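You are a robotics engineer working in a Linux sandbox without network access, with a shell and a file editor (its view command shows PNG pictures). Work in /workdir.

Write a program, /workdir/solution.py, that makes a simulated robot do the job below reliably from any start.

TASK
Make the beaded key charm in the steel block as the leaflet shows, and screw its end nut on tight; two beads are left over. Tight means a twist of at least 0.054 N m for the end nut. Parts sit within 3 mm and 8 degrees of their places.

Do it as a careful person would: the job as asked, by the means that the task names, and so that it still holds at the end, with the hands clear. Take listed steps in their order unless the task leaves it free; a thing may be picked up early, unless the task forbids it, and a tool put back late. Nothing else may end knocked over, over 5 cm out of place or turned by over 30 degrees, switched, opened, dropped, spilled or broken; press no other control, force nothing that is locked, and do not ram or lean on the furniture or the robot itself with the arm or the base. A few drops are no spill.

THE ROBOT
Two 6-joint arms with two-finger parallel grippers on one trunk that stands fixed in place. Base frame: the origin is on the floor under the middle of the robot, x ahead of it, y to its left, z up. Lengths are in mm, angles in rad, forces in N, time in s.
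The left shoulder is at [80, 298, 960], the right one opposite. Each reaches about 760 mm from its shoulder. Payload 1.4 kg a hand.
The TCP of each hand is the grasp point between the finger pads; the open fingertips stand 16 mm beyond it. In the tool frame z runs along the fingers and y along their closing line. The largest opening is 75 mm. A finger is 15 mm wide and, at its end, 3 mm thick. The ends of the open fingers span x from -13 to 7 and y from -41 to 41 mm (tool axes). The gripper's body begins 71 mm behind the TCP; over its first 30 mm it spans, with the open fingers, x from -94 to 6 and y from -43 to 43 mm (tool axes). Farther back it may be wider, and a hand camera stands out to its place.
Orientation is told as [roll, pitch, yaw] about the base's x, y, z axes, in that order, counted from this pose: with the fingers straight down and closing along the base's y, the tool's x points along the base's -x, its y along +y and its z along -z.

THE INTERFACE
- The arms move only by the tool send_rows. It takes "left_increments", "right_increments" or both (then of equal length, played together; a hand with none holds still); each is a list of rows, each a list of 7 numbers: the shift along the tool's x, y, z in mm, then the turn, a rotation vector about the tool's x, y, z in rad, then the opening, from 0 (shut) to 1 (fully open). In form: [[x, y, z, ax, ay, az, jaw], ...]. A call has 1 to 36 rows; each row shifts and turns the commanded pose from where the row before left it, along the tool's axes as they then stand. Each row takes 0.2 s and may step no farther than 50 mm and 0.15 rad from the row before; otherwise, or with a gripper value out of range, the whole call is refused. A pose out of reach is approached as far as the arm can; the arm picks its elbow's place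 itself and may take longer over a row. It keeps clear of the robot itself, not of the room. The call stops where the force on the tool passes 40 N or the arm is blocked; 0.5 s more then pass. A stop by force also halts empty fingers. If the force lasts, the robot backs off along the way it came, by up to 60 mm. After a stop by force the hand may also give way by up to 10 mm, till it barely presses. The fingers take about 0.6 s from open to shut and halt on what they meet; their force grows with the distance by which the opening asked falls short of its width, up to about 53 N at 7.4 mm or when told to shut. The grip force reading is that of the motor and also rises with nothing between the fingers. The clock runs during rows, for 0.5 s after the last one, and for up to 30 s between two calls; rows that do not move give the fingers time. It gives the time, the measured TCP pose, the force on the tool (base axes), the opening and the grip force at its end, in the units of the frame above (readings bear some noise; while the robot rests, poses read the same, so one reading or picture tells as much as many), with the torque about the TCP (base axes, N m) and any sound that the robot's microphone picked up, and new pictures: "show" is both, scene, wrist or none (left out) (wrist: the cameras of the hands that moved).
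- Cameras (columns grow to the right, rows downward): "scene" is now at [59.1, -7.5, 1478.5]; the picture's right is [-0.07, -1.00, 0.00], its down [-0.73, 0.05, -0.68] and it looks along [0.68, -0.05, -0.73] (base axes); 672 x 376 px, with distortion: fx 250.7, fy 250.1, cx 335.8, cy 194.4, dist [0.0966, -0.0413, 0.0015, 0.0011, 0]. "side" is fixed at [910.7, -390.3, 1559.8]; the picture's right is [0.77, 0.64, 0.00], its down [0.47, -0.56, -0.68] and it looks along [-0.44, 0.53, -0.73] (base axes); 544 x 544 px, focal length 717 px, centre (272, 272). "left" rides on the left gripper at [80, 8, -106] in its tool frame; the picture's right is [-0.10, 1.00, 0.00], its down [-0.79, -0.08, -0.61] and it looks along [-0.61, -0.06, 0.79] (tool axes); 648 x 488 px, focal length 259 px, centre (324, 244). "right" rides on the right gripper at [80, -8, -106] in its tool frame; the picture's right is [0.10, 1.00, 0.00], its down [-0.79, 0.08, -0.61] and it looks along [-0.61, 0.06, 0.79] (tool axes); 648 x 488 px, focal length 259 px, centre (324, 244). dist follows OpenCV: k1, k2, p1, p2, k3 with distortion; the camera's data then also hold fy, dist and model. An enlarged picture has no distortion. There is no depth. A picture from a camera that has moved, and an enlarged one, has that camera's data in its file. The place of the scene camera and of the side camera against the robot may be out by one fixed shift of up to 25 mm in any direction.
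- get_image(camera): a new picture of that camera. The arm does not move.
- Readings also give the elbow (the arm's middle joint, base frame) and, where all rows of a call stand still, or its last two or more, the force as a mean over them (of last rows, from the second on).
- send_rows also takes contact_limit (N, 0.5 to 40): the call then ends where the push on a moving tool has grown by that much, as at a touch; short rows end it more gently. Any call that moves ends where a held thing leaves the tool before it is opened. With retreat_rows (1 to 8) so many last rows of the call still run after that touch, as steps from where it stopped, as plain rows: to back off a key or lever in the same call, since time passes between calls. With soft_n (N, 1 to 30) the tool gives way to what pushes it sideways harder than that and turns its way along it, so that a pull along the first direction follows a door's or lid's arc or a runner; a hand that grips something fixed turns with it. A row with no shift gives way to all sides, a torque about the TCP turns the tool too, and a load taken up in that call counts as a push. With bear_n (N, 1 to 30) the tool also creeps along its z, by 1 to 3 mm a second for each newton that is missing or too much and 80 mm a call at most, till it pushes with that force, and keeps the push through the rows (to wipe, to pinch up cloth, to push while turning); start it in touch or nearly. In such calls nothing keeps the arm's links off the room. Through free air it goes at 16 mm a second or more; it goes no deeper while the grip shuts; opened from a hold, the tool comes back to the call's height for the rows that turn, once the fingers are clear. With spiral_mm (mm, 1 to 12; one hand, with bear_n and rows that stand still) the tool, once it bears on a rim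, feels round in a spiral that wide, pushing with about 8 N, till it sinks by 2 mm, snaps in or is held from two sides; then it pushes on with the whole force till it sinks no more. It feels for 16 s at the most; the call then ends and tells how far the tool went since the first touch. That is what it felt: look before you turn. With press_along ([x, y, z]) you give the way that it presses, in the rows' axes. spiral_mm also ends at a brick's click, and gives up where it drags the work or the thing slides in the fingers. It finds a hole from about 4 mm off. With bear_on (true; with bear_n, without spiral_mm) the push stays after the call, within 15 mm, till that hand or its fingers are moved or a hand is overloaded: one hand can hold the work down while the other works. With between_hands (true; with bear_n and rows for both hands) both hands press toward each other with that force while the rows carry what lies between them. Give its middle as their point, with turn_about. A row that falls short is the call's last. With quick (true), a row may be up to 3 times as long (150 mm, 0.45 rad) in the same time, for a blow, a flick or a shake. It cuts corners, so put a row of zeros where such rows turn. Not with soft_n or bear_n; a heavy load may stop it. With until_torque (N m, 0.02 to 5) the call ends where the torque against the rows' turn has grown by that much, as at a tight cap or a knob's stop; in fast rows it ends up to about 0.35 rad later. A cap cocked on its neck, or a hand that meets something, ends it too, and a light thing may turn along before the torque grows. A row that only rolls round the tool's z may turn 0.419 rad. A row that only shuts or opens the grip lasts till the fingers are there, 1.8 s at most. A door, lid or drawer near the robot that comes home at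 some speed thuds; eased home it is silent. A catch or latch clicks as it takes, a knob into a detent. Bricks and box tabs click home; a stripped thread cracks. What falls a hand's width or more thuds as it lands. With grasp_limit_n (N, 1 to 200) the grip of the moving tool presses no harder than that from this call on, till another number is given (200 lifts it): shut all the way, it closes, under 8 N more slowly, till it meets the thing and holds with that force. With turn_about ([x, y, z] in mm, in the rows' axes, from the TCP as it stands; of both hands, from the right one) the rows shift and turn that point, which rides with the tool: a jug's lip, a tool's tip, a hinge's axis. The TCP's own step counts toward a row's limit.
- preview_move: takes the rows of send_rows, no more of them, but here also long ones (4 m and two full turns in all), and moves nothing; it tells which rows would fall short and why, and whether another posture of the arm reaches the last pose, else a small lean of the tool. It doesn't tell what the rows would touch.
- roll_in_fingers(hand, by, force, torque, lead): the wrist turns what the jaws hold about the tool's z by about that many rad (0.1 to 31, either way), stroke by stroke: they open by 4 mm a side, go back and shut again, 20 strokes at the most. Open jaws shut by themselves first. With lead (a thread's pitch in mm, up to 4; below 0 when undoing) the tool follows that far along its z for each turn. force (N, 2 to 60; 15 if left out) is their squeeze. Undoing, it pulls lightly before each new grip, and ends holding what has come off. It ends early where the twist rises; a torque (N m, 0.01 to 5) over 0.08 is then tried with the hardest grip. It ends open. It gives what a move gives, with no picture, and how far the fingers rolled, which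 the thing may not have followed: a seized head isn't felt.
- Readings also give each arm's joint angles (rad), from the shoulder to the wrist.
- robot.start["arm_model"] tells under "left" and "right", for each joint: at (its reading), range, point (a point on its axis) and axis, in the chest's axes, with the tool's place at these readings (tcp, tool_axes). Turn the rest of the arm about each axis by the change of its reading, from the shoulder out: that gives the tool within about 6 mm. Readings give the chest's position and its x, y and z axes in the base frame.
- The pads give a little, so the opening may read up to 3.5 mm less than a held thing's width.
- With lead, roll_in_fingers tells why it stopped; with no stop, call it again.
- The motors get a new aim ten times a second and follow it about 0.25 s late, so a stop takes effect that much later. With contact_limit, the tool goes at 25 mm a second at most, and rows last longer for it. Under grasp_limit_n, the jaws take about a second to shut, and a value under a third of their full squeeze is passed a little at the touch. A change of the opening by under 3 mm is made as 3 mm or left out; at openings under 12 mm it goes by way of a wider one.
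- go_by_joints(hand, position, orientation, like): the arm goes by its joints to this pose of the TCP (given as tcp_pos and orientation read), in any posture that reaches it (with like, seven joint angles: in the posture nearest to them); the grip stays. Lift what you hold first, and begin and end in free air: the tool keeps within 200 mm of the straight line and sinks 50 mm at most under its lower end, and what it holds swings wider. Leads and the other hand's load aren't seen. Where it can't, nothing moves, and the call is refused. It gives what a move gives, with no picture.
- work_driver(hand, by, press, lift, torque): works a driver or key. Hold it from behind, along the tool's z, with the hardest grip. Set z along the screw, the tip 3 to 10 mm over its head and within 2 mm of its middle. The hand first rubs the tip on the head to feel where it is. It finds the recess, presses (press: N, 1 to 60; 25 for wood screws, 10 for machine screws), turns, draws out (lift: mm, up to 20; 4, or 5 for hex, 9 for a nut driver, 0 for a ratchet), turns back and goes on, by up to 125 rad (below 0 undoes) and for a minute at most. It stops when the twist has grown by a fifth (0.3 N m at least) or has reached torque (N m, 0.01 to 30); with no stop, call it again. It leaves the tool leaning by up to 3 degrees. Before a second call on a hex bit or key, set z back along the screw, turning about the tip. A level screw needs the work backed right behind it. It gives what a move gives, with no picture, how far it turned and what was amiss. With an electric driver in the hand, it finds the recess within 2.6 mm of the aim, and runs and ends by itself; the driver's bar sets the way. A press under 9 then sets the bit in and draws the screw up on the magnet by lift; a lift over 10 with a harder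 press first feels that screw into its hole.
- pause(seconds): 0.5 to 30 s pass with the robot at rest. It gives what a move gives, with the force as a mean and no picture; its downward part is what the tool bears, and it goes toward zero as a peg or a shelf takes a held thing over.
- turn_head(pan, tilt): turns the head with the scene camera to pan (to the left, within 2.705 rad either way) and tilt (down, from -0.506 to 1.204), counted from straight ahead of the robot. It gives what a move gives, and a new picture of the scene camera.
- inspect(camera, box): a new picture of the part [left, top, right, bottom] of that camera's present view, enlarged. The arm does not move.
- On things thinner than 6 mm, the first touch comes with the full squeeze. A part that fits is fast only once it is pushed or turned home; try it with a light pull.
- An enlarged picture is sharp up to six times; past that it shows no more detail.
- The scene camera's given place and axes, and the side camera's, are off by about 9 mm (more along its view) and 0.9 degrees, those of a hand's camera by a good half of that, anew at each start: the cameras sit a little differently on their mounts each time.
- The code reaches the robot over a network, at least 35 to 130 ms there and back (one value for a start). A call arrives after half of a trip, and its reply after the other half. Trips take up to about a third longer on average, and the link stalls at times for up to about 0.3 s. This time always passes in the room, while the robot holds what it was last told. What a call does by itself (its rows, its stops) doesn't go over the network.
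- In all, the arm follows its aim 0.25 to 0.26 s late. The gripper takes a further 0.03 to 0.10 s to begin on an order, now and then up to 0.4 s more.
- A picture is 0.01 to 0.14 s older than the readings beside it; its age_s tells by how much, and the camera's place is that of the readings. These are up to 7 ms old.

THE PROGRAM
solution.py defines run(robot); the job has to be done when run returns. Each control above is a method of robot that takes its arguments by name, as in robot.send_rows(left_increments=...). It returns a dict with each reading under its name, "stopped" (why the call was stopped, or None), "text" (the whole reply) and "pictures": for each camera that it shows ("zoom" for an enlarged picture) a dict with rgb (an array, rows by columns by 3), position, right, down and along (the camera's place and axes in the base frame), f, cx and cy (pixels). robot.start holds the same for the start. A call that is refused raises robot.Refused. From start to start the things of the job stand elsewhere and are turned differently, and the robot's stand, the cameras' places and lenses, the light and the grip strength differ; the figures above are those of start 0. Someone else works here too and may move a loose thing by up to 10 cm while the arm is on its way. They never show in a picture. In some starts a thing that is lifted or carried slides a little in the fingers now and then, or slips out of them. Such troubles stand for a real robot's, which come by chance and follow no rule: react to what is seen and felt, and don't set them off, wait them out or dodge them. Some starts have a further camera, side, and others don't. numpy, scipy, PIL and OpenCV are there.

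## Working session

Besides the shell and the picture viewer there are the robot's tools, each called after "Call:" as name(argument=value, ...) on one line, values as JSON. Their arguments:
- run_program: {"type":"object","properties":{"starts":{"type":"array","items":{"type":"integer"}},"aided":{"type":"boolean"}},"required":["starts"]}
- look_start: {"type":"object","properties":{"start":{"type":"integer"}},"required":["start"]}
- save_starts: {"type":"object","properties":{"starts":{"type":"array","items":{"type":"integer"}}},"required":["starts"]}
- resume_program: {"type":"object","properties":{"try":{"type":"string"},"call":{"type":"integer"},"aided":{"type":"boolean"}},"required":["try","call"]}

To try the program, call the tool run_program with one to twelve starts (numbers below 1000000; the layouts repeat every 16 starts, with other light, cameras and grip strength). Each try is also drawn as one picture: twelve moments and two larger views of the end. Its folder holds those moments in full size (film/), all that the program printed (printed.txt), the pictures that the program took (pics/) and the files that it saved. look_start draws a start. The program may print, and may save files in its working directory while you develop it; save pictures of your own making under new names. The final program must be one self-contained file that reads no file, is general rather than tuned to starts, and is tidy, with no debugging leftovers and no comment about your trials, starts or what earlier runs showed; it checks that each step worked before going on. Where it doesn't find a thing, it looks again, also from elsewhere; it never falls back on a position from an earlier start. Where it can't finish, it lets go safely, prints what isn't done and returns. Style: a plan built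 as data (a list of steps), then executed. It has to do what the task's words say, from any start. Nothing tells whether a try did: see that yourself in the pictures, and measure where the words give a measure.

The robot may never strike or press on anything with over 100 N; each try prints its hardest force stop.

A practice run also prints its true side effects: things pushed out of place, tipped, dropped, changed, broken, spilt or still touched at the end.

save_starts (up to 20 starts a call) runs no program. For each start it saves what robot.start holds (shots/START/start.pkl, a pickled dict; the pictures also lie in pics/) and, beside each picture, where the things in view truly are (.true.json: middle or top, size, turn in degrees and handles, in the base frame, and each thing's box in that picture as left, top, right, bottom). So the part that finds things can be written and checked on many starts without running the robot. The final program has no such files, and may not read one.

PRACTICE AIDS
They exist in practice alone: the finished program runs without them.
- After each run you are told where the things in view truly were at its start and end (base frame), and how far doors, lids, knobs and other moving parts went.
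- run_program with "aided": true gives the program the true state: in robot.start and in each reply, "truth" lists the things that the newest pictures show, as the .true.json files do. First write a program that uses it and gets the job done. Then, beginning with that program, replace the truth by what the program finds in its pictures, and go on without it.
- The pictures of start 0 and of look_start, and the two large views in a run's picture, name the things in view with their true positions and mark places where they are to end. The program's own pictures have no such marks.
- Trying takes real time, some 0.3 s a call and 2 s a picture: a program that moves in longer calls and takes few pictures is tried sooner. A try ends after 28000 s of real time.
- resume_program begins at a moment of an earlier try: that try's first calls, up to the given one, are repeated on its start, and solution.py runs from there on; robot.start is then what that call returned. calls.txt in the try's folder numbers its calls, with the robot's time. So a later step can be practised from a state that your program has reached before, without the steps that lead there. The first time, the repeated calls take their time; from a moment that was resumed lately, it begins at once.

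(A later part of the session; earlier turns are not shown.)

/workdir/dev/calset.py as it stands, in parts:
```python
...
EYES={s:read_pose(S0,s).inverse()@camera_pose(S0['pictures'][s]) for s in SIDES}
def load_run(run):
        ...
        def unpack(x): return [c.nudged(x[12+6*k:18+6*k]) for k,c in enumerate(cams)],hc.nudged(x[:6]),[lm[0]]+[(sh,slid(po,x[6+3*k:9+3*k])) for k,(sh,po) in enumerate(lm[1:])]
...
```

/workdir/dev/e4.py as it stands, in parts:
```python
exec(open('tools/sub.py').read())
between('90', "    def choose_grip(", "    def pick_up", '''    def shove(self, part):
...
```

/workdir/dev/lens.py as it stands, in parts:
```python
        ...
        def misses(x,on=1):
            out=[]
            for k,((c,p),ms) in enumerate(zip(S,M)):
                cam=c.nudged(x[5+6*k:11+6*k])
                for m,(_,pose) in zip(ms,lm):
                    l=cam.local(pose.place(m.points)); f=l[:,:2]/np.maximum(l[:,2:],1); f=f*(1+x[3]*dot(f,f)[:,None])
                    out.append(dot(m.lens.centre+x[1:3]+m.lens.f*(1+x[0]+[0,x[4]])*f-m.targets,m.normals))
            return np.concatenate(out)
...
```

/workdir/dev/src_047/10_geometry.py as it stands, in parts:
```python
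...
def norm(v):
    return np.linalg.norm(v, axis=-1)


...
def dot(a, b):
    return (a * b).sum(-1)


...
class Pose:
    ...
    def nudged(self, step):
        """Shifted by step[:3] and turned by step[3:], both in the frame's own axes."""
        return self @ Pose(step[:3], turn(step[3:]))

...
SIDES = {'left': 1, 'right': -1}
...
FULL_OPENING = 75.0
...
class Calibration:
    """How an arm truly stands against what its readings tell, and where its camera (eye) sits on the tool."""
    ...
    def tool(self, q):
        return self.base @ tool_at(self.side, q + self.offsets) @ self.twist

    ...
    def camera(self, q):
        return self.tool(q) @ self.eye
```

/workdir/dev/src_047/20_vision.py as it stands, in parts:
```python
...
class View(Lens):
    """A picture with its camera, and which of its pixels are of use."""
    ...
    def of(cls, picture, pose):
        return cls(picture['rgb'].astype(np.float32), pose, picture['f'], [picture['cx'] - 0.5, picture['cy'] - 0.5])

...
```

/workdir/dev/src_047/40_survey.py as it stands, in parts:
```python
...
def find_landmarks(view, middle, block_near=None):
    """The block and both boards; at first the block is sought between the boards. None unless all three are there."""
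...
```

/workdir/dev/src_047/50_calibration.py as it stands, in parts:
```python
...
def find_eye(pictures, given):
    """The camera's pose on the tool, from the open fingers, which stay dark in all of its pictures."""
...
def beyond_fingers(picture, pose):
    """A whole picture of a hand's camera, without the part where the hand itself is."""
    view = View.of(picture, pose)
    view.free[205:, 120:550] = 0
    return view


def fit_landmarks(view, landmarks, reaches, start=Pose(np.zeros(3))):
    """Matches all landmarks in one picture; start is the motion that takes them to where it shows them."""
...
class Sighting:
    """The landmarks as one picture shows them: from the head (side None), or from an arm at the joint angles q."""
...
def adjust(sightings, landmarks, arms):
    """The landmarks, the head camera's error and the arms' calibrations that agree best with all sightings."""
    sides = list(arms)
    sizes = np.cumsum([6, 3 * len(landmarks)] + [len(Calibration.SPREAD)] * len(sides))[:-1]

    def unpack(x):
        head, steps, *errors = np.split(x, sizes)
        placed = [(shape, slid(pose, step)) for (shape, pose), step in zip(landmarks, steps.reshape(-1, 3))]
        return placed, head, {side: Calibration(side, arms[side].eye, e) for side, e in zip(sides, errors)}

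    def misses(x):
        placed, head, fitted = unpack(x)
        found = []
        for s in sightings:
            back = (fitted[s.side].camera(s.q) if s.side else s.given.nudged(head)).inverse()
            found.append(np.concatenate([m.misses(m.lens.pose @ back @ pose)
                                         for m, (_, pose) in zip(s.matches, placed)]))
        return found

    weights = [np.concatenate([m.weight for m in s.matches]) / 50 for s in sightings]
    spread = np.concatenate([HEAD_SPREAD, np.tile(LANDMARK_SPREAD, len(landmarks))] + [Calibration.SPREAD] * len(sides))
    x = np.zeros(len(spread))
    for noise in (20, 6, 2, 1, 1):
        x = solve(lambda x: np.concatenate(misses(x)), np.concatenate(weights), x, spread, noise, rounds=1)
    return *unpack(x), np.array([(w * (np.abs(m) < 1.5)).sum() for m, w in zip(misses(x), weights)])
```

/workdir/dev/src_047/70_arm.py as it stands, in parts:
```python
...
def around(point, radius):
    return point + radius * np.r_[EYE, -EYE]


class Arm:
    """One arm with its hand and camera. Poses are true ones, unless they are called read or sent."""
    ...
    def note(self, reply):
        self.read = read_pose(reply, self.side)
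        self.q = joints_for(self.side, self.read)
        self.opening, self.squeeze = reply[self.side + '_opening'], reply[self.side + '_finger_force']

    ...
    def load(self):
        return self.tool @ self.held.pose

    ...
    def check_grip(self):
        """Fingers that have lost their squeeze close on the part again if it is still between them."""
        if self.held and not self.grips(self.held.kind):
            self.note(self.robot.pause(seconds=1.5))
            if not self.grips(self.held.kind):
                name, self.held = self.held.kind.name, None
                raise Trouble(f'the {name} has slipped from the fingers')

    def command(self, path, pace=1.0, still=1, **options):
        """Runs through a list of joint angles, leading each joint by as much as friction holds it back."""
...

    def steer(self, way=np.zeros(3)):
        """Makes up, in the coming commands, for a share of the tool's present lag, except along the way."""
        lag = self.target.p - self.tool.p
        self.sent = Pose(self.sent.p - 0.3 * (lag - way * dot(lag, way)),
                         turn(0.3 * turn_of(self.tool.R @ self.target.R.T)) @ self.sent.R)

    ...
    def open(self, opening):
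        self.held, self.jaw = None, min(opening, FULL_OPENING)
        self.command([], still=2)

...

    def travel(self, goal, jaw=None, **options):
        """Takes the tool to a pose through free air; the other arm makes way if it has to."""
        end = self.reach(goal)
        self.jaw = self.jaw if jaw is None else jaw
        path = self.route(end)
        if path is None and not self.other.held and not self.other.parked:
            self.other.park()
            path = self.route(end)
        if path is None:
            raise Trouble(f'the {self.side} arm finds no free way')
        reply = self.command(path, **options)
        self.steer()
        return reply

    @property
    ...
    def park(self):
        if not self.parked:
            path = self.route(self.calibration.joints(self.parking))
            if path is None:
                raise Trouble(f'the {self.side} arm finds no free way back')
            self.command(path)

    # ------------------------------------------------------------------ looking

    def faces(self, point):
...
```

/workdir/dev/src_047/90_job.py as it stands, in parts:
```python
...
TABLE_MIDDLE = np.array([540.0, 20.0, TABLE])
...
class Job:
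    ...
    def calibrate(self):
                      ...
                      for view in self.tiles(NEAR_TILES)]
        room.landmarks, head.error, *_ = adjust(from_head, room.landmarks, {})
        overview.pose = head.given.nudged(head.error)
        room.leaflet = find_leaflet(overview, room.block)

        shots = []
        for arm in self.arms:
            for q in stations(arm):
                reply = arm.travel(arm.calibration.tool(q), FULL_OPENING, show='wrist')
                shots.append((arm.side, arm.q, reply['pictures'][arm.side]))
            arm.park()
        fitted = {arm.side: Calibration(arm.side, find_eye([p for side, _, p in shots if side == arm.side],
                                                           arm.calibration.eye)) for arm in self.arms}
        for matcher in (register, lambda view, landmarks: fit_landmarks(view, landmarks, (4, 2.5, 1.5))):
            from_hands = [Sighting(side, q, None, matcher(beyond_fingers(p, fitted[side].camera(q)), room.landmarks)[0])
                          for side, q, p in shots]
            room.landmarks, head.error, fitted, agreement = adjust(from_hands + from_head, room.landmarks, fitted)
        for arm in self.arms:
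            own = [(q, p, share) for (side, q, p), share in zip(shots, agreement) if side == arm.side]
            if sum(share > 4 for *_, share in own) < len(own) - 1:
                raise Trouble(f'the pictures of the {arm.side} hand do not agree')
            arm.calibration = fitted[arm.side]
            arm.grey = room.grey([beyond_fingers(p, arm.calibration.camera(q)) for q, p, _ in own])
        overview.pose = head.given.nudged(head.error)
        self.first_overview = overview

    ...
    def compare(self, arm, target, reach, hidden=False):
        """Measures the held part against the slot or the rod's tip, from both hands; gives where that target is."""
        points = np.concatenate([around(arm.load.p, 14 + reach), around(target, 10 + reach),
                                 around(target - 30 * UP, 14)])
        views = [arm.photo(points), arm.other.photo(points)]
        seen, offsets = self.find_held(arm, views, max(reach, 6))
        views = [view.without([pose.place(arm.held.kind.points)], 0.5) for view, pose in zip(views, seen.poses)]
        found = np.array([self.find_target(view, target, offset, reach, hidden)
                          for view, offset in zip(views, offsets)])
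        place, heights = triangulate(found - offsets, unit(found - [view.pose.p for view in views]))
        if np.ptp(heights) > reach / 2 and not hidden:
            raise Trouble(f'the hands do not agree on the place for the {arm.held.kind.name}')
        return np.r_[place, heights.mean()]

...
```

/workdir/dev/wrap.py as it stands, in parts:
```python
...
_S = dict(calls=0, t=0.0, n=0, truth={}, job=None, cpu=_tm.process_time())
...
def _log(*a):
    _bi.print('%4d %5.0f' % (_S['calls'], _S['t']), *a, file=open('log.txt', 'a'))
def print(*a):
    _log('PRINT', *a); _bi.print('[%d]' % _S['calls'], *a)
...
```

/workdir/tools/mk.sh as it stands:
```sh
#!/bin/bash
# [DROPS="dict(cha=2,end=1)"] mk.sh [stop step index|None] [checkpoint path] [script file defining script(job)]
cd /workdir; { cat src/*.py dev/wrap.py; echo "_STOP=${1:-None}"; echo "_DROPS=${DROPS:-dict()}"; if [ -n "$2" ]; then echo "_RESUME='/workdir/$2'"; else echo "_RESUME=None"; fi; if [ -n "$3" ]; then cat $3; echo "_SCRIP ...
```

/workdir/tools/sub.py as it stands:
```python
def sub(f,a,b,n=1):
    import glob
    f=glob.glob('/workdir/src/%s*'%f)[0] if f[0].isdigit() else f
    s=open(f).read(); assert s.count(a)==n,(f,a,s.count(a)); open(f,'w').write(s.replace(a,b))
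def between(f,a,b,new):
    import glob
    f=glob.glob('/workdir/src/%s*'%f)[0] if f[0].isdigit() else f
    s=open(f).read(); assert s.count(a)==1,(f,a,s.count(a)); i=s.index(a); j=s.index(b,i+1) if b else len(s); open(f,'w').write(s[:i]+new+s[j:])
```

```bash
cd /workdir && cat > dev/calq.py <<'EOF'
__name__='x'; exec(open('dev/calset.py').read())
def qual(run):
    hp,given,shots=load_run(run)
    found=find_landmarks(View.of(hp[0],given),TABLE_MIDDLE,None)
    fh=[Sighting(None,None,given,[e for *_,e in found])]
    lm,head,*_=adjust(fh,[l[:2] for l in found],{})
    fh+=[Sighting(None,None,given,fit_landmarks(View.of(p,given.nudged(head)),lm,(5,3,2))[0]) for p in hp[1:]]
    lm,head,*_=adjust(fh,lm,{})
    fitted={s:Calibration(s,find_eye([p for side,_,p in shots if side==s],EYES[s])) for s in SIDES}
    for matcher in (register, lambda view, landmarks: fit_landmarks(view, landmarks, (4, 2.5, 1.5))):
        hands=[Sighting(side,q,None,matcher(beyond_fingers(p, fitted[side].camera(q)), lm)[0]) for side,q,p in shots]
        lm,head,fitted,ag=adjust(hands+fh,lm,fitted)
    return np.array([a*50/sum(m.length for m in s.matches) for a,s in zip(ag,hands)]).reshape(2,6)
part=int(sys.argv[1])
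runs=[r for r in sorted(glob.glob('runs/0*_start*')) if r[5:8] in ('029','032','038','039','042','047','048')]
for r in runs[part::2]:
    Q=qual(r)
    for s,q in zip('lr',Q): print('%.2f'%np.sort(q)[1],r[5:],s,np.sort(q),flush=True)
EOF
export OMP_NUM_THREADS=1 OPENBLAS_NUM_THREADS=1; python dev/calq.py 0 > /tmp/q0.log 2>&1 & python dev/calq.py 1 > /tmp/q1.log 2>&1; wait; cat /tmp/q?.log | sort -n > /tmp/q.log; head -14 /tmp/q.log; wc -l /tmp/q.log; sed -n '70p;130p' /tmp/q.log
```

```text
0.34 047_start542 l [0.11 0.34 0.43 0.61 0.7  0.73]
0.62 042_start432 l [0.42 0.62 0.77 0.78 0.79 0.8 ]
0.64 042_start430 l [0.64 0.64 0.72 0.76 0.78 0.79]
0.66 047_start537 l [0.64 0.66 0.72 0.74 0.76 0.79]
0.66 048_start542 l [0.36 0.66 0.74 0.76 0.77 0.83]
0.67 029_start59 l [0.67 0.67 0.69 0.71 0.77 0.77]
0.67 038_start209 l [0.6  0.67 0.7  0.73 0.76 0.79]
0.67 038_start212 r [0.65 0.67 0.71 0.76 0.78 0.84]
0.67 042_start431 l [0.63 0.67 0.69 0.72 0.8  0.82]
0.67 047_start536 r [0.63 0.67 0.71 0.73 0.73 0.81]
0.68 032_start87 l [0.61 0.68 0.7  0.7  0.78 0.81]
0.68 038_start206 r [0.59 0.68 0.73 0.74 0.75 0.78]
0.68 039_start320 l [0.61 0.68 0.71 0.71 0.73 0.73]
0.69 029_start49 l [0.62 0.69 0.75 0.78 0.8  0.85]
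138 /tmp/q.log
0.74 038_start213 r [0.74 0.74 0.75 0.78 0.78 0.82]
0.79 032_start82 l [0.74 0.79 0.8  0.8  0.81 0.84]
```

```bash
cd /workdir && cat > /tmp/p.py <<'EOF'
exec(open('tools/sub.py').read())
sub('50','''    """The landmarks, the head camera's error and the arms' calibrations that agree best with all sightings."""
''','''    """The landmarks, the head camera's error and the arms' calibrations that agree best with all sightings.

    Also gives the share of each sighting's edges that agree with them.
    """
''')
sub('50','''    weights = [np.concatenate([m.weight for m in s.matches]) / 50 for s in sightings]
''','''    weights = [np.concatenate([m.weight for m in s.matches]) for s in sightings]
    lengths = [max(sum(m.length for m in s.matches), 200) for s in sightings]
''')
sub('50','np.concatenate(weights), x, spread','np.concatenate(weights) / 50, x, spread')
sub('50','''    return *unpack(x), np.array([(w * (np.abs(m) < 1.5)).sum() for m, w in zip(misses(x), weights)])
''','''    return *unpack(x), np.array([dot(w, np.abs(m) < 1.5) for m, w in zip(misses(x), weights)]) / lengths
''')
sub('90','share > 4 for','share > 0.5 for')
sub('90','''                reply = arm.travel(arm.calibration.tool(q), FULL_OPENING, show='wrist')
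                shots.append((arm.side, arm.q, reply['pictures'][arm.side]))
''','''                arm.travel(arm.calibration.tool(q), FULL_OPENING)
                shots.append((arm.side, arm.q, self.robot.get_image(camera=arm.side)['pictures'][arm.side]))
''')
sub('70','''    def travel(self, goal, jaw=None, **options):
''','''    def travel(self, goal, jaw=None):
''')
sub('70','''        reply = self.command(path, **options)
        self.steer()
        return reply
''','''        self.command(path)
        self.rest()
        self.steer()
''')
sub('70','''    def steer(self, way''','''    def rest(self):
        """Waits until the arm has stopped swinging."""
        for _ in range(5):
            before = self.read
            self.note(self.robot.pause(seconds=0.5))
            if norm(self.read.p - before.p) < 1.3:
                break
        self.check_grip()

    def steer(self, way''')
sub('90','''        points = np.concatenate([around(arm.load.p, 14 + reach), around(target, 10 + reach),
''','''        arm.rest()
        points = np.concatenate([around(arm.load.p, 14 + reach), around(target, 10 + reach),
''')
EOF
python /tmp/p.py; grep -n "travel(" src/*.py | cut -c1-150
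cat >> dev/wrap.py <<'EOF'
_rest = Arm.rest
def _rest2(arm):
    n, p = _S['calls'], arm.read.p; _rest(arm); _log('  rest', arm.side[0], _S['calls'] - n, '%.1f' % norm(arm.read.p - p), _sys._getframe(1).f_code.co_name)
Arm.rest = _rest2
_adjust = adjust
def adjust(*a):
    out = _adjust(*a)
    if a[2]: _log('  agree', np.round(out[-1] * 100))
    return out
EOF
tools/mk.sh
```

```text
src/70_arm.py:259:    def travel(self, goal, jaw=None):
src/90_job.py:61:                arm.travel(arm.calibration.tool(q), FULL_OPENING)
src/90_job.py:90:            arm.travel(viewpoint(arm, point, hand(-SIDES[arm.side] * rad(60), rad(35))[:, 2], 0, 55, arm.q, (310, 350)))
src/90_job.py:153:        arm.travel(viewpoint(arm, part.middle, sight, 0, 42, arm.q))
src/90_job.py:179:        arm.travel(tool.moved(35 * UP))
src/90_job.py:205:        arm.travel(viewpoint(arm, part.middle, sight, 32, 50, arm.calibration.joints(hover)))
src/90_job.py:209:            arm.travel(grip.before(65), grip.opening)
src/90_job.py:214:        arm.travel(grip.before(26), grip.opening)
src/90_job.py:235:        arm.travel(tool.moved(22 * UP))
src/90_job.py:332:        arm.travel(over)
src/90_job.py:337:        observer.travel(viewpoint(observer, target, unit(target - arm.camera.p), angle, slope, observer.q))
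src/90_job.py:447:                arm.travel(viewpoint(arm, pose.p, unit(pose.p - arm_base(arm.side)), 30, 25, arm.q))
src/90_job.py:483:        arm.travel(start.moved(-40 * start.z), 32)
```

```bash
cd /workdir && cat > /tmp/p.py <<'EOF'
exec(open('tools/sub.py').read())
sub('70','''                break
        self.check_grip()

    def steer''','''                break

    def steer''')
EOF
python /tmp/p.py; tools/mk.sh
```

```text
(no output)
```

Call:
run_program(starts=[542,62,432,430], aided=true)

```text
start 542: the program ran to its end; ended at 899 s after 611 calls; force stops 0; side effects: none; picture: runs/051_start542/film.png
truly, at the start (base frame, mm): charm bar middle [593.0, -121.0, 810.0], turned -95.0 degrees; brass spacer bead middle [559.0, 206.0, 751.0], turned -89.0 degrees; round birch bead middle [469.0, 183.0, 755.0], turned 18.0 degrees; teal faceted bead middle [505.0, -60.0, 750.0], turned 162.0 degrees; white disc bead middle [515.0, 155.0, 751.0], turned 68.0 degrees; round red bead middle [569.0, 313.0, 748.0], turned -110.0 degrees; walnut barrel bead middle [492.0, 257.0, 756.0], turned -89.0 degrees; brass spacer bead middle [521.0, -207.0, 751.0], turned -95.0 degrees; end nut middle [559.0, -233.0, 753.0], turned 160.0 degrees; bead board middle [523.0, 205.0, 743.0], turned -89.0 degrees; round blue bead middle [560.0, 154.0, 754.0], turned -89.0 degrees; slotted steel block middle [562.0, 18.0, 754.0], turned -90.0 degrees; yellow faceted bead middle [525.0, -158.0, 753.0], turned -95.0 degrees
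truly, at the end (base frame, mm): charm bar middle [562.0, 18.0, 817.0], turned -90.0 degrees; brass spacer bead middle [561.0, 18.0, 867.0], turned 82.0 degrees; round birch bead middle [562.0, 18.0, 790.0], turned -47.0 degrees; teal faceted bead middle [562.0, 18.0, 807.0], turned -157.0 degrees; white disc bead middle [562.0, 18.0, 821.0], turned 98.0 degrees; round red bead middle [562.0, 18.0, 835.0], turned 170.0 degrees; walnut barrel bead middle [562.0, 18.0, 852.0], turned -103.0 degrees; brass spacer bead middle [562.0, 18.0, 776.0], turned -119.0 degrees; end nut middle [562.0, 18.0, 881.0], turned 142.0 degrees; bead board middle [523.0, 205.0, 743.0], turned -89.0 degrees
[611] The charm is made and its nut is tight.

start 62: the program ran to its end; ended at 954 s after 636 calls; force stops 0; side effects: none; picture: runs/051_start62/film.png
truly, at the start (base frame, mm): charm bar middle [593.0, -121.0, 810.0], turned -95.0 degrees; brass spacer bead middle [559.0, 206.0, 751.0], turned -89.0 degrees; round birch bead middle [469.0, 183.0, 755.0], turned 18.0 degrees; teal faceted bead middle [505.0, -60.0, 750.0], turned 162.0 degrees; white disc bead middle [515.0, 155.0, 751.0], turned 68.0 degrees; round red bead middle [569.0, 313.0, 748.0], turned -110.0 degrees; walnut barrel bead middle [492.0, 257.0, 756.0], turned -89.0 degrees; brass spacer bead middle [521.0, -207.0, 751.0], turned -95.0 degrees; end nut middle [559.0, -233.0, 753.0], turned 160.0 degrees; bead board middle [523.0, 205.0, 743.0], turned -89.0 degrees; yellow faceted bead middle [525.0, -158.0, 753.0], turned -95.0 degrees
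truly, at the end (base frame, mm): charm bar middle [562.0, 18.0, 817.0], turned -92.0 degrees; brass spacer bead middle [562.0, 18.0, 867.0], turned -72.0 degrees; round birch bead middle [562.0, 18.0, 790.0], turned -45.0 degrees; teal faceted bead middle [562.0, 18.0, 807.0], turned -93.0 degrees; white disc bead middle [562.0, 18.0, 821.0], turned -83.0 degrees; round red bead middle [562.0, 18.0, 835.0], turned 169.0 degrees; walnut barrel bead middle [562.0, 18.0, 852.0], turned -72.0 degrees; brass spacer bead middle [562.0, 18.0, 776.0], turned -129.0 degrees; end nut middle [562.0, 18.0, 881.0], turned 137.0 degrees; bead board middle [523.0, 205.0, 743.0], turned -89.0 degrees
[636] The charm is made and its nut is tight.

start 432: the program ran to its end; ended at 832 s after 564 calls; force stops 0; side effects: none; picture: runs/051_start432/film.png
truly, at the start (base frame, mm): charm bar middle [527.0, -72.0, 810.0], turned -90.0 degrees; brass spacer bead middle [572.0, 245.0, 745.0], turned -70.0 degrees; round birch bead middle [424.0, 258.0, 755.0], turned -161.0 degrees; teal faceted bead middle [459.0, -79.0, 754.0], turned 12.0 degrees; white disc bead middle [484.0, 171.0, 751.0], turned 65.0 degrees; round red bead middle [590.0, 339.0, 748.0], turned 45.0 degrees; walnut barrel bead middle [449.0, 294.0, 756.0], turned -85.0 degrees; brass spacer bead middle [504.0, -184.0, 751.0], turned -23.0 degrees; end nut middle [527.0, -29.0, 747.0], turned 108.0 degrees; bead board middle [484.0, 245.0, 743.0], turned -85.0 degrees; round blue bead middle [524.0, 196.0, 754.0], turned -85.0 degrees; slotted steel block middle [512.0, 68.0, 754.0], turned -90.0 degrees; yellow faceted bead middle [462.0, -114.0, 753.0], turned -90.0 degrees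; bar board middle [492.0, -112.0, 748.0], turned -90.0 degrees
truly, at the end (base frame, mm): charm bar middle [512.0, 68.0, 817.0], turned -92.0 degrees; brass spacer bead middle [512.0, 67.0, 867.0], turned -173.0 degrees; round birch bead middle [511.0, 68.0, 790.0], turned 97.0 degrees; teal faceted bead middle [512.0, 67.0, 807.0], turned -29.0 degrees; white disc bead middle [511.0, 68.0, 821.0], turned 88.0 degrees; round red bead middle [512.0, 67.0, 835.0], turned -13.0 degrees; walnut barrel bead middle [512.0, 67.0, 852.0], turned -61.0 degrees; brass spacer bead middle [511.0, 68.0, 776.0], turned -73.0 degrees; end nut middle [512.0, 68.0, 881.0], turned 79.0 degrees; bead board middle [484.0, 245.0, 743.0], turned -85.0 degrees; yellow faceted bead middle [459.0, -115.0, 753.0], turned -90.0 degrees; round blue bead middle [524.0, 196.0, 754.0], turned -85.0 degrees
[564] The charm is made and its nut is tight.

start 430: the program ran to its end; ended at 863 s after 608 calls; force stops 0; side effects: none; picture: runs/051_start430/film.png
truly, at the start (base frame, mm): charm bar middle [593.0, -121.0, 810.0], turned -95.0 degrees; brass spacer bead middle [559.0, 206.0, 751.0], turned -89.0 degrees; round birch bead middle [469.0, 183.0, 755.0], turned 18.0 degrees; teal faceted bead middle [505.0, -60.0, 750.0], turned 162.0 degrees; white disc bead middle [515.0, 155.0, 751.0], turned 68.0 degrees; round red bead middle [569.0, 313.0, 748.0], turned -110.0 degrees; walnut barrel bead middle [492.0, 257.0, 756.0], turned -89.0 degrees; brass spacer bead middle [521.0, -207.0, 751.0], turned -95.0 degrees; end nut middle [559.0, -233.0, 753.0], turned 160.0 degrees; bead board middle [523.0, 205.0, 743.0], turned -89.0 degrees; yellow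 faceted bead middle [525.0, -158.0, 753.0], turned -95.0 degrees
truly, at the end (base frame, mm): charm bar middle [562.0, 18.0, 817.0], turned -92.0 degrees; brass spacer bead middle [562.0, 18.0, 867.0], turned -165.0 degrees; round birch bead middle [562.0, 18.0, 790.0], turned -48.0 degrees; teal faceted bead middle [561.0, 18.0, 807.0], turned -100.0 degrees; white disc bead middle [561.0, 18.0, 821.0], turned 99.0 degrees; round red bead middle [562.0, 18.0, 835.0], turned -178.0 degrees; walnut barrel bead middle [562.0, 18.0, 852.0], turned -75.0 degrees; brass spacer bead middle [562.0, 18.0, 776.0], turned -130.0 degrees; end nut middle [562.0, 18.0, 881.0], turned 141.0 degrees; bead board middle [523.0, 205.0, 743.0], turned -89.0 degrees
[608] The charm is made and its nut is tight.
```

```bash
cd /workdir && for s in 542 62 432 430; do echo == $s; grep "agree" runs/051_start$s/log.txt | tail -1 | tr -s ' '; grep " rest " runs/051_start$s/log.txt | awk '{n[$7" "$5]++; if($6>m)m=$6} END{for(k in n) printf "%s:%d ",k,n[k]; print " max",m}'; grep " rest " runs/051_start$s/log.txt | awk '$6>2.5 || $5>2 {printf "%s %s %s %s %s; ",$1,$4,$5,$6,$7}'; echo; grep heights runs/051_start$s/log.txt | tr -d '[]' | awk '{d=$4-$5; printf "%.1f ",d}'; echo; grep -c "on_rod False" runs/051_start$s/log.txt; grep MEM runs/051_start$s/log.txt | awk '{if($4>m)m=$4} END{print "peak MB",m}'; done; cp -r src dev/src_051
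```

```text
== 542
 50 64 agree [78. 84. 59. 81. 70. 79. 74. 83. 84. 64. 84. 79. 85. 93. 78. 86. 93. 80. 87.]
compare 1:25 compare 2:1 travel 1:62 travel 2:5  max 3.6
25 l 2 3.6 travel; 29 l 2 3.5 travel; 486 l 2 2.6 travel; 
0.0 0.2 0.0 0.3 1.0 -0.3 -0.1 0.7 0.2 -0.2 2.0 0.2 0.2 -0.1 -0.2 -0.5 0.3 0.5 0.3 0.4 -0.2 -0.3 0.2 -0.6 0.0 1.1 
0
peak MB 282
== 62
 48 61 agree [84. 78. 71. 85. 60. 79. 71. 76. 75. 77. 71. 73. 84. 94. 77. 86. 81. 75. 88.]
compare 1:26 compare 2:2 travel 1:70 travel 2:2  max 1.7

0.2 0.2 0.5 -1.3 -2.0 0.1 -1.0 0.0 -1.0 0.0 0.1 1.2 -0.1 -0.2 -1.3 -1.1 -0.3 1.6 0.4 -0.1 0.0 -1.1 0.5 0.4 -0.1 -0.1 -0.5 -0.1 
0
peak MB 281
== 432
 48 58 agree [79. 80. 44. 76. 61. 78. 77. 82. 72. 51. 73. 80. 78. 83. 66. 86. 86. 65. 87.]
compare 1:23 compare 2:3 travel 1:61 travel 2:2  max 2.7
343 l 2 2.7 compare; 
0.0 0.0 -0.1 -0.1 0.2 0.1 0.4 -0.5 0.0 -0.2 0.2 0.2 0.3 0.2 -0.9 0.0 -2.5 0.4 0.7 -0.8 0.0 0.2 -0.2 -0.5 -0.5 -0.1 
0
peak MB 280
== 430
 48 63 agree [75. 78. 79. 74. 69. 61. 74. 76. 82. 78. 77. 79. 83. 93. 76. 86. 93. 76. 90.]
compare 1:26 travel 1:66 travel 2:1  max 2.3

-0.2 0.1 0.3 0.1 3.9 -0.7 -0.3 1.4 0.2 0.7 0.5 -0.4 0.8 -1.2 -0.9 -0.7 -0.2 1.6 -0.3 -0.4 -0.2 0.5 0.2 -0.1 0.0 0.0 
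0
peak MB 280
```

```bash
cd /workdir && cat src/60_room.py src/40_survey.py
```

```text
# ---------------------------------------------------------------------------------- what is where

# Across a finger, from its tip back: z, least x, greatest x, thickness (tool axes).
FINGER = np.array([(16, -5.7, 6.1, 2.5), (10, -11, 6.5, 3), (3, -17, 7, 4), (-5, -24, 7.5, 5), (-15, -34, 8, 6.5),
                   (-28, -49, 9.5, 12), (-42, -72, 11, 18), (-56, -95, 12, 26), (-70, -95, 12, 30)], float)
# The rest of the hand as balls: x, y, z, radius.
HAND = np.array([(x, y, -88, 20) for x in (-80, -55, -30, -5) for y in (-40, 0, 40)]
                + [(-44, 0, z, 34) for z in (-120, -150, -180)] + [(x, 0, -122, 16) for x in (5, 30, 55)]
                + [(86, y, -117, 19) for y in (-8, 8)], float)
LINK_RADIUS = 42.0
# The robot's trunk, shoulders and neck as prisms, and how far to each side of the block the table is clear.
TRUNK = [[0, 0, 0, 190, 400, 0, 885], [40, 0, 0, 20, 300, 75, 1040], [0, 0, 0, 0, 0, 70, 2000]]
CLEAR_WIDTH = 585.0


def finger_points(rows, opening, side, step):
    return np.array([(x, side * (opening / 2 + y), z) for z, low, high, thickness in rows
                     for x in np.linspace(low, high, int((high - low) / step(z)) + 2) for y in (0, thickness)])


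def finger_solids(opening, side):
    return [finger_points(rows, opening, side, lambda z: 100) for rows in (FINGER[:5], FINGER[4:])]


@lru_cache
def hand_balls(opening):
    fingers = np.concatenate([finger_points(FINGER, opening, side, lambda z: 7 + (16 - z) / 4) for side in (1, -1)])
    return np.concatenate([np.c_[fingers, np.clip(1.5 - fingers[:, 2] / 15, 1.5, 4.5)], HAND])


def gaps(points, prisms):
    """How far points are from prisms that stand on the floor: x, y, heading, half length and width, rounding, top."""
    x, y, angle, length, width, rounding, top = np.asarray(prisms, np.float32).T
    points = points.astype(np.float32)[..., None, :]
    dx, dy = points[..., 0] - x, points[..., 1] - y
    a = np.abs(dx * np.cos(angle) + dy * np.sin(angle)) - length
    b = np.abs(dy * np.cos(angle) - dx * np.sin(angle)) - width
    beside = np.hypot(np.maximum(a, 0), np.maximum(b, 0)) + np.minimum(np.maximum(a, b), 0) - rounding
    above = points[..., 2] - top
    return (np.hypot(np.maximum(beside, 0), np.maximum(above, 0)) + np.minimum(np.maximum(beside, above), 0)).min(-1)


def box(pose, length, width, height):
    return [*pose.p[:2], heading(pose.R[:, 0]), length / 2, width / 2, 0, TABLE + height]


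def post(place, radius, top):
    return [*place[:2], 0, 0, 0, radius, top]


@dataclass(eq=False)
class Part:
    """A part on the table, or in a hand (then its pose is in the tool's axes).

    Of a studied one the hole is known; a caught one may have taken on the rod's thread, and must not be lifted.
    """
    kind: Kind
    pose: Pose
    studied: bool = False
    caught: bool = False
    taken_at: Pose = None
    mishaps: int = 0

    def prisms(self):
        if self.kind is BAR:
            return [post(p, 9 if z < 10 else 4, p[2] + 4) for z in range(-12, 114, 10) for p in [self.pose.at(z * UP)]]
        points = self.pose.place(self.kind.points)
        return [post(self.pose.p, norm((points - self.pose.p)[:, :2]).max(), points[:, 2].max())]

    @property
    def standing(self):
        return self.kind is BAR and self.pose.z[2] > 0.9

    @property
    def middle(self):
        return self.pose.at(self.kind.middle)

    def balls(self):
        return np.c_[self.pose.place(self.kind.balls[:, :3]), self.kind.balls[:, 3]]


@dataclass
class Room:
    """The things as they were last seen.

    stack lists what is in the block, from the bar up; doubts lists kinds, places where they gave trouble, and weights.
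    """
    landmarks: list = field(default_factory=list)
    leaflet: Pose = None
    stand: Pose = None
    parts: list = field(default_factory=list)
    strays: list = field(default_factory=list)
    stack: list = field(default_factory=list)
    doubts: list = field(default_factory=list)

    @property
    def block(self):
        return self.landmarks[0][1]

    @property
    def seat(self):
        """The bar's pose when it is in the slot."""
        return self.block.moved(BLOCK_SIZE[2] * UP)

    @property
    def beads(self):
        return self.stack[1:len(BEADS) + 1]

    @property
    def filled(self):
        """How high the beads reach over the seat."""
        return COLLAR + sum(kind.height for kind in self.beads)

    def update_landmarks(self, found):
        """Takes over the poses of those landmarks that have been moved."""
        for k, (shape, known) in enumerate(self.landmarks):
            seen = min((pose for other, pose in found if other is shape), key=lambda pose: norm(pose.p - known.p))
            if norm(seen.p - known.p) > 5 or abs(dot(seen.R[:, 0], known.R[:, 1])) > 0.05:
                seen = slid(seen, [0, 0, np.pi * (dot(seen.R[:, 0], known.R[:, 0]) < 0)])
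                if self.stand is not None and norm(self.stand.p - known.p) < 70:
                    self.stand = seen @ known.inverse() @ self.stand
                self.landmarks[k] = shape, seen

    def place_of(self, kind):
        """The pose that the next part will have."""
        height = ROD + NUT_ENDS + THREAD_TURNS * PITCH if kind is NUT else self.filled + kind.height / 2
        return self.seat.moved(UP * height * (kind is not BAR))

    def ground(self, margin=0.0):
        """The table and the boards, these made wider by a margin."""
        size = np.add(BOARD_SIZE, [2 * margin, 2 * margin, 0])
        return [[0, 0, 0, 3000, 3000, 0, TABLE]] + [box(pose, *size) for _, pose in self.landmarks[1:]]

    def level(self, points):
        """The height of the table, board or block under points."""
        flat = points * [1, 1, 0]
        on_board, on_block = (gaps(flat, prisms) for prisms in (self.ground()[1:], [box(self.block, *BLOCK_SIZE)]))
        return TABLE + np.maximum(BOARD_SIZE[2] * (on_board < -1.5), BLOCK_SIZE[2] * (on_block < -4))

    def on_ground(self, view, uv, lift):
        """Where the lines of sight through these pixels pass so high over the table, a board or the block."""
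        places = view.on_level(uv, TABLE + lift)
        for height in (TABLE + BOARD_SIZE[2], TABLE + BLOCK_SIZE[2]):
            higher = view.on_level(uv, height + lift)
            places = np.where((self.level(higher) >= height)[:, None], higher, places)
        return places

    def resting(self, kind, pose):
        """The pose lowered or raised until the part just lies on the ground."""
        points = pose.place(kind.points)
        return pose.moved((self.level(points) - points[..., 2]).max(-1)[..., None] * UP)

    def grounded(self, kind, seen, doubt):
        """Where on the last line of sight a part lies: by its size (good to doubt mm), other views and the ground."""
        R = seen.poses.R[0]
        for even in (np.sign(R[2, 2]) * UP, unit(R[:, 2] * [1, 1, 0])) * (kind is not BAR):
            if dot(R[:, 2], even) > np.cos(rad(11)):
                R = swing(R[:, 2], even) @ R
        places = Pose(seen.poses.p[-1] + np.arange(-30, 30, 0.25)[:, None] * seen.sights[-1], R)
        off = places.p[:, None] - seen.poses.p
        along = dot(off, seen.sights)
        misfit = ((along / doubt) ** 2 + dot(off, off) - along ** 2).sum(1)
        height = (places.p - self.resting(kind, places).p)[:, 2]
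        return places[(misfit + np.minimum((height / 1.2) ** 2, 9)).argmin()]

    def grey(self, views):
        """The colour of the bare table in these views."""
        x, y = grid(np.arange(-150, 111, 10), np.arange(-400, 401, 10))
        points = self.block.p + np.stack([x, y, 0 * x], 1)
        points = points[gaps(points, self.ground()[1:]) > 12]
        colours = [sample(view.rgb, view.project(points))[view.shows(points)] for view in views]
        return np.median(np.concatenate(colours), 0)

    def bounds(self):
        """The robot's trunk, and fences to both sides of the block."""
        return TRUNK + [[0, self.block.p[1] + (CLEAR_WIDTH + 500) * s, 0, 2000, 500, 0, 2000] for s in (1, -1)]

    def doubt(self, kind, place):
        return sum(weight for other, where, weight in self.doubts if other is kind and norm(where - place) < 15)

    def obstacles(self, without=None):
        """The bounds and all that stands on the ground."""
        prisms = self.bounds() + [box(self.block, *BLOCK_SIZE)] if self.landmarks else list(TRUNK)
        if not self.parts:
            prisms += [box(pose, *BOARD_SIZE[:2], 150) for _, pose in self.landmarks[1:] if not self.stack]
        if self.leaflet is not None:
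            prisms += [box(self.leaflet @ Pose([back + 90, 0, 0]), 180, 450, height)
                       for back, height in ((-3, 30), (5, 90), (22, 160), (42, 290))]
        if self.stand is not None:
            prisms.append(box(self.stand, 32, 16, 18))
        if self.stack:
            prisms += [post(self.seat.p, 2.5, self.seat.p[2] + ROD)]
            heights = self.seat.p[2] + COLLAR + np.cumsum([0] + [kind.height for kind in self.stack[1:]])
            prisms += [post(self.seat.p, max(kind.width / 2, 8), top) for kind, top in zip(self.stack, heights)]
        prisms += [post(place, 12, TABLE + 26) for place in self.strays]
        return prisms + [prism for part in self.parts if part is not without for prism in part.prisms()]

    def rod_top(self):
        """The upper end of the rod with the beads that are near it; its origin is the rod's tip."""
        solids, low = [], COLLAR - ROD
        for kind in self.beads:
            if low > -45:
                solids += [solid + (low + kind.height / 2) * UP for solid in kind.shape.solids]
            low += kind.height
        return Shape(solids + [rod(max(low, -40), 0)] * (NUT not in self.stack))

    def backdrop(self):
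        """The solids that a search of the table has to leave out."""
        solids = [self.seat.place(rectangle(18, 6, 0))]
        if self.leaflet is not None:
            corners = np.array([(0, 210, 0), (0, -210, 0), (90, 210, 290), (90, -210, 290)], float)
            solids.append(self.leaflet.place(corners))
        if self.stand is not None:
            solids.append(self.stand.place(prism(28, 14, -16, 0)))
        solids += [part.pose.place(solid) for part in self.parts if part.kind is BAR for solid in BAR.shape.solids]
        if self.stack:
            solids += [self.seat.place(lathe([(14, 0), (14, self.filled)])), self.seat.place(rod(0))]
        return solids


# ---------------------------------------------------------------------------------- the survey

PLAN_AXES = about(2, np.pi / 2) @ DOWNWARD


def find_flat(view, top, shape, near, reach, boards):
    """The block or a board within reach mm of a place, from its top face: shape, pose and match. None if not there."""
    plan = view.patch(near + top.points[:, 2].max() * UP, 2 * np.array(reach) + 200, 0.35, PLAN_AXES)
    plan = plan.without([pose.place(prism(*BOARD_SIZE[:2], 0, BOARD_SIZE[2])) for _, pose, _ in boards], 4)
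    scores, poses = search(plan, top, Pose(near, about(2, rad(np.arange(0, 180, 4)))), reach)
    start = poses[scores.argmax()]
    sight = unit(start.p - view.pose.p)
    x, (found,) = fit([(view, shape)], lambda x: [slid(start, x).moved(x[3] * sight)],
                      (5, 5, 0.1, 40), (5, 4, 2.5, 1.5))
    seen = found.support(slid(start, x).moved(x[3] * sight)) > 0.33 * max(found.length, 100)
    return (shape, slid(start, x), found) if seen else None


def find_landmarks(view, middle, block_near=None):
    """The block and both boards; at first the block is sought between the boards. None unless all three are there."""
    boards = []
    for _ in range(2):
        board = find_flat(view, BOARD, BOARD, middle, (480, 280), boards)
        if board is None:
            return None
        boards.append(board)
    near = (boards[0][1].p + boards[1][1].p) / 2 if block_near is None else block_near
    block = find_flat(view, BLOCK_TOP, BLOCK, near, (120, 120), boards)
    return block and [block, *boards]


LEAFLET_CORNERS = np.array([(40, 210, 130), (0, 210, 0), (0, -210, 0), (40, -210, 130)], float)
LEAFLET = Shape([], [Edges.along(LEAFLET_CORNERS, -EYE[0], 1.0, True, 6.0)], 6.0)


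def find_leaflet(view, block):
    """The pose of the middle of the leaflet's foot; None if no leaflet stands near."""
    middle = block.p + [200, 0, 0]
    plan = view.patch(middle + [100, 0, 0], (1000, 700), 0.45, PLAN_AXES)
    scores, poses = search(plan, LEAFLET, Pose(middle, about(2, rad(np.arange(-35, 36, 1.5)))), 160)
    start = poses[scores.argmax()]
    x, (found,) = fit([(view, LEAFLET)], lambda x: [slid(start, x)], (5, 5, 0.03), (4, 2.5))
    return slid(start, x) if found.weight.sum() > 0.3 * found.length else None


def colour_of(rgb, grey):
    """Redness, blueness and brightness, against the colour grey of the table."""
    red, green, blue = np.moveaxis(np.log((rgb + 10.0) / (grey + 10)), -1, 0)
    return np.stack([red - green, blue - green, (red + green + blue) / 3], -1)


def colour_at(view, place, grey):
    u, v = grid(*[np.linspace(-5, 5, 9) * view.scale(place)] * 2)
    return colour_of(np.median(sample(view.rgb, view.project(place) + np.stack([u, v], 1)), 0), grey)


def colour_misfit(kind, colour):
    """How unlike a kind a colour is; about 1 for the right kind."""
    wanted = np.array(kind.colour)
    return norm((colour - wanted) / np.r_[0.07 + 0.17 * np.abs(wanted[:2]), 0.35])


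def gleam(view):
    """How evenly a picture of a pixel to the mm brightens toward each pixel: 1 on a shiny ball, 0.5 on a line."""
    du, dv, level = view.slopes
    slope = np.stack([du[..., 0], dv[..., 0]], -1) / level[..., None]
    slope /= norm(slope)[..., None] + 0.03
    v, u = np.mgrid[-7:8, -7:8]
    distance = np.hypot(u, v)
    weight = ((distance > 1.5) & (distance < 6.5)) / np.maximum(distance, 1) ** 2
    outward = sum(cv2.filter2D(slope[..., k], -1, way * weight) for k, way in enumerate((u, v)))
    return -outward / (weight * distance).sum()


def circles(view, radii):
    """For each radius, how much speaks for a circle round each pixel."""
    evidence = np.pad(view.evidence[0], ((0, 0), (16, 16), (16, 16)))
    height, width = view.free.shape
    totals = np.zeros((len(radii), height, width), np.float32)
    for k in range(DIRECTIONS):
        outward = about(2, 2 * np.pi * k / DIRECTIONS)[:2, 0]
        for total, (u, v) in zip(totals, np.round(16 + radii[:, None] * outward).astype(int)):
            total += evidence[k, v:v + height, u:u + width]
    return totals / DIRECTIONS


@dataclass
class Spot:
    """Where a view shows something like a kind of part, and how much speaks for it."""
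    kind: Kind
    view: View
    pose: Pose
    merit: float

    def fitted(self, room):
        seen = observe([self.view], self.kind.shape, Pose(self.pose.p, self.kind.turns), 6, tries=3)
        return Spot(self.kind, self.view, room.grounded(self.kind, seen, 30), self.merit + seen.quality[0])


def find_spots(view, grey, room, kinds):
    """The spots in a view that are about as round and as large as one of the kinds, and of its colour."""
    patch = view.patch(view.on_level(np.array(view.free.shape[::-1]) / 2, TABLE), 520, 1.0)
    radii, usable = np.arange(6.5, 14, 0.75), cv2.erode(patch.free, np.ones((13, 13))) > 0
    rims, shine = circles(patch, radii), np.maximum(cv2.dilate(gleam(patch), np.ones((7, 7))) - 0.5, 0)
    colours = colour_of(cv2.medianBlur(patch.rgb.astype(np.uint8), 11), grey)
    for kind in dict.fromkeys(kinds):
        fitting = (radii > kind.width / 2 - 1.5) & (radii < norm(kind.points).max() + 0.5)
        roundness = cv2.GaussianBlur(rims[fitting].max(0) + shine * (kind is NUT), (0, 0), 0.8)
        merit = np.where(usable, roundness - 0.06 * colour_misfit(kind, colours) ** 2, -1)
        v, u = np.nonzero((merit == cv2.dilate(merit, np.ones((9, 9)))) & (merit > -0.15) & (roundness > 0))
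        places = room.on_ground(patch, np.stack([u, v], 1), 8)
        yield from (Spot(kind, view, Pose(place), value) for place, value in zip(places, merit[v, u])
                    if gaps(place, room.bounds()) > 45)


def distinct(spots, apart):
    """The spots, best first, less those that are near a better one."""
    kept = []
    for spot in sorted(spots, key=lambda s: -s.merit):
        if all(norm(spot.pose.p - other.pose.p) > apart for other in kept):
            kept.append(spot)
    return kept


def find_thread(view, tip, reach):
    """The likeliest places for the rod's tip within reach mm of a guess: a ribbed thread over a smooth shaft."""
    sight = unit(tip - view.pose.p)
    right = unit(np.cross(sight, UP))
    base = tip - THREAD * UP + 2 * np.cross(right, UP)
    patch = view.patch(base, (2 * reach + 10, 2 * reach + 44), 8, np.stack([right, np.cross(sight, right), sight], 1))
    across = patch.scale(base)
    along = across * norm(sight[:2])
    grey = cv2.GaussianBlur(np.log(patch.rgb.mean(-1) + 25), (0, 0), 0.2 * across, sigmaY=0.5)
    ribs = np.abs(grey - cv2.GaussianBlur(grey, (1, 0), 0, sigmaY=0.3 * along))
    ribs = np.log(np.clip(cv2.GaussianBlur(ribs, (1, 0), 0, sigmaY=0.2 * along) / 0.004, 1, 10))
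    ribs[cv2.erode(patch.free, np.ones((9, 5))) == 0] = 0.8

    def mean(image, middle, width, top, bottom):
        shift = np.float32([[1, 0, -middle * across], [0, 1, -(top + bottom) / 2 * along]])
        blurred = cv2.blur(image, (int(width * across) | 1, int((bottom - top) * along) | 1))
        return cv2.warpAffine(blurred, shift, image.shape[::-1])

    score = (mean(ribs, 0, 3.6, -5.5, 0) - mean(ribs, 0, 3, 0, 8)
             + (mean(ribs, 0, 3.6, -1.5, 0) - mean(ribs, 0, 3, 0, 1.5)) / 2
             + sum(1.5 * mean(patch.evidence[0, 0], side, 0.6, 0, 14) for side in (-2, 2)))
    (u, v), du, dv = np.round(patch.project(base)).astype(int), int(reach * across), int(reach * along)
    score = score[v - dv:v + dv + 1, u - du:u + du + 1]
    v, u = np.nonzero((score == cv2.dilate(score, np.ones((2 * dv + 1, int(6 * across))))) & (score > 1.6))
    return [tip + right * (u[k] - du) / across - UP * (v[k] - dv) / along for k in np.argsort(-score[v, u])[:3]]


def find_hole(kind, view, centre):
    """The axes of a rounded part, if the view shows the sharp rim of its dark hole; else None."""
    grey = np.log(cv2.GaussianBlur(view.rgb.mean(-1), (0, 0), 0.15 * view.scale(centre)) + 10)
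    axes = directions(3, 180)
    poses = Pose(centre, swing(UP, axes[dot(axes, unit(centre - view.pose.p)) > 0.3]))
    radius, z = NUT_BORE if kind is NUT else BORE, 0.8 - kind.height / 2
    inside, outside = (view.project(poses.place(ring(*rim, 16)))
                       for rim in ((radius - 0.5, z), (radius + 0.5, z - 0.4)))
    step = np.percentile((sample(grey, outside) - sample(grey, inside)) * sample(view.free, inside), 30, axis=1)
    return poses.R[step.argmax()] if step.max() > 0.3 else None


def find_standing_bar(views, boards):
    """The pose of the bar if it is in its stand, toward either end of one of the boards; else None."""
    upright = swing(UP, directions(3, 9))
    stands = [board @ Pose(STAND * [end, end, 1]) for board in boards for end in (1, -1)]
    found = [(observe([view], STANDING_BAR, Pose(stand.p, upright), 7, 0.02, 1), stand)
             for stand in stands for view in views if view.shows([stand.p, stand.p + 50 * UP]).all()]
    seen, stand = max(found, key=lambda option: option[0].score, default=(None, None))
    return stand if seen and seen.quality[0] > 0.35 and seen.score > 35 else None


def lying(yaw, spin, tilt=93):
    return about(2, rad(yaw)) @ about(1, rad(tilt)) @ about(2, rad(spin))


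def find_fallen_bar(view, before, middle):
    """The rough pose of a bar that lies on the table in this view but not in an earlier one; else None."""
    plan, old = (v.patch(middle + 9 * UP, (1100, 560), 0.7, PLAN_AXES) for v in (view, before))
    known = np.array([cv2.dilate(evidence, np.ones((3, 3))) for evidence in old.evidence[0]])
    plan.evidence = np.minimum(plan.evidence, np.maximum(plan.evidence - np.maximum(known, 0), 0))
    scores, poses = search(plan, LYING_BAR, Pose(middle + 9 * UP, lying(np.arange(0, 360, 2), 90)), (500, 230))
    return poses[scores.argmax()] if scores.max() > 15 else None


def identify(spots, kinds, room, least):
    """Shares the spots out among the kinds, leaving out those of less than the least merit.

    Gives the spots that are parts, and the places of other good ones.
    """
    spots = [spot.fitted(room) for kind in dict.fromkeys(kinds)
             for spot in distinct([s for s in spots if s.kind is kind], 4)[:8]]
    sites = distinct(spots, 11)
    gain, best = np.zeros((len(kinds), len(sites))), {}
    for spot in spots:
        s = np.argmin([norm(site.pose.p - spot.pose.p) for site in sites])
        value = spot.merit - room.doubt(spot.kind, spot.pose.p) - least
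        for k, kind in enumerate(kinds):
            if kind is spot.kind and value > gain[k, s]:
                gain[k, s], best[k, s] = value, spot
    found = [best[pair] for pair in zip(*linear_sum_assignment(-gain)) if pair in best]
    return found, [site.pose.p for site in sites
                   if site.merit > 0.6 and all(norm(site.pose.p - spot.pose.p) > 16 for spot in found)]
```

```bash
cd /workdir && diff -r src dev/src_051 && echo same; cat src/*.py > solution.py && wc -l solution.py && awk 'length>120' solution.py | wc -l && python -c "import ast;ast.parse(open('solution.py').read());import solution;print('ok')" && python -m pyflakes solution.py 2>&1 | head; grep -n -i -E "truth|open\(|pickle|debug|trial|start [0-9]|earlier run" solution.py | head
```

```text
same
2450 solution.py
0
ok
python3.13: No module named pyflakes
1395:    def open(self, opening):
1401:        self.open(self.opening + 16)
2039:        arm.open(2)
2082:            arm.open(grip.opening)
2099:        arm.open(arm.opening + 13)
2360:            arm.open(32)
```

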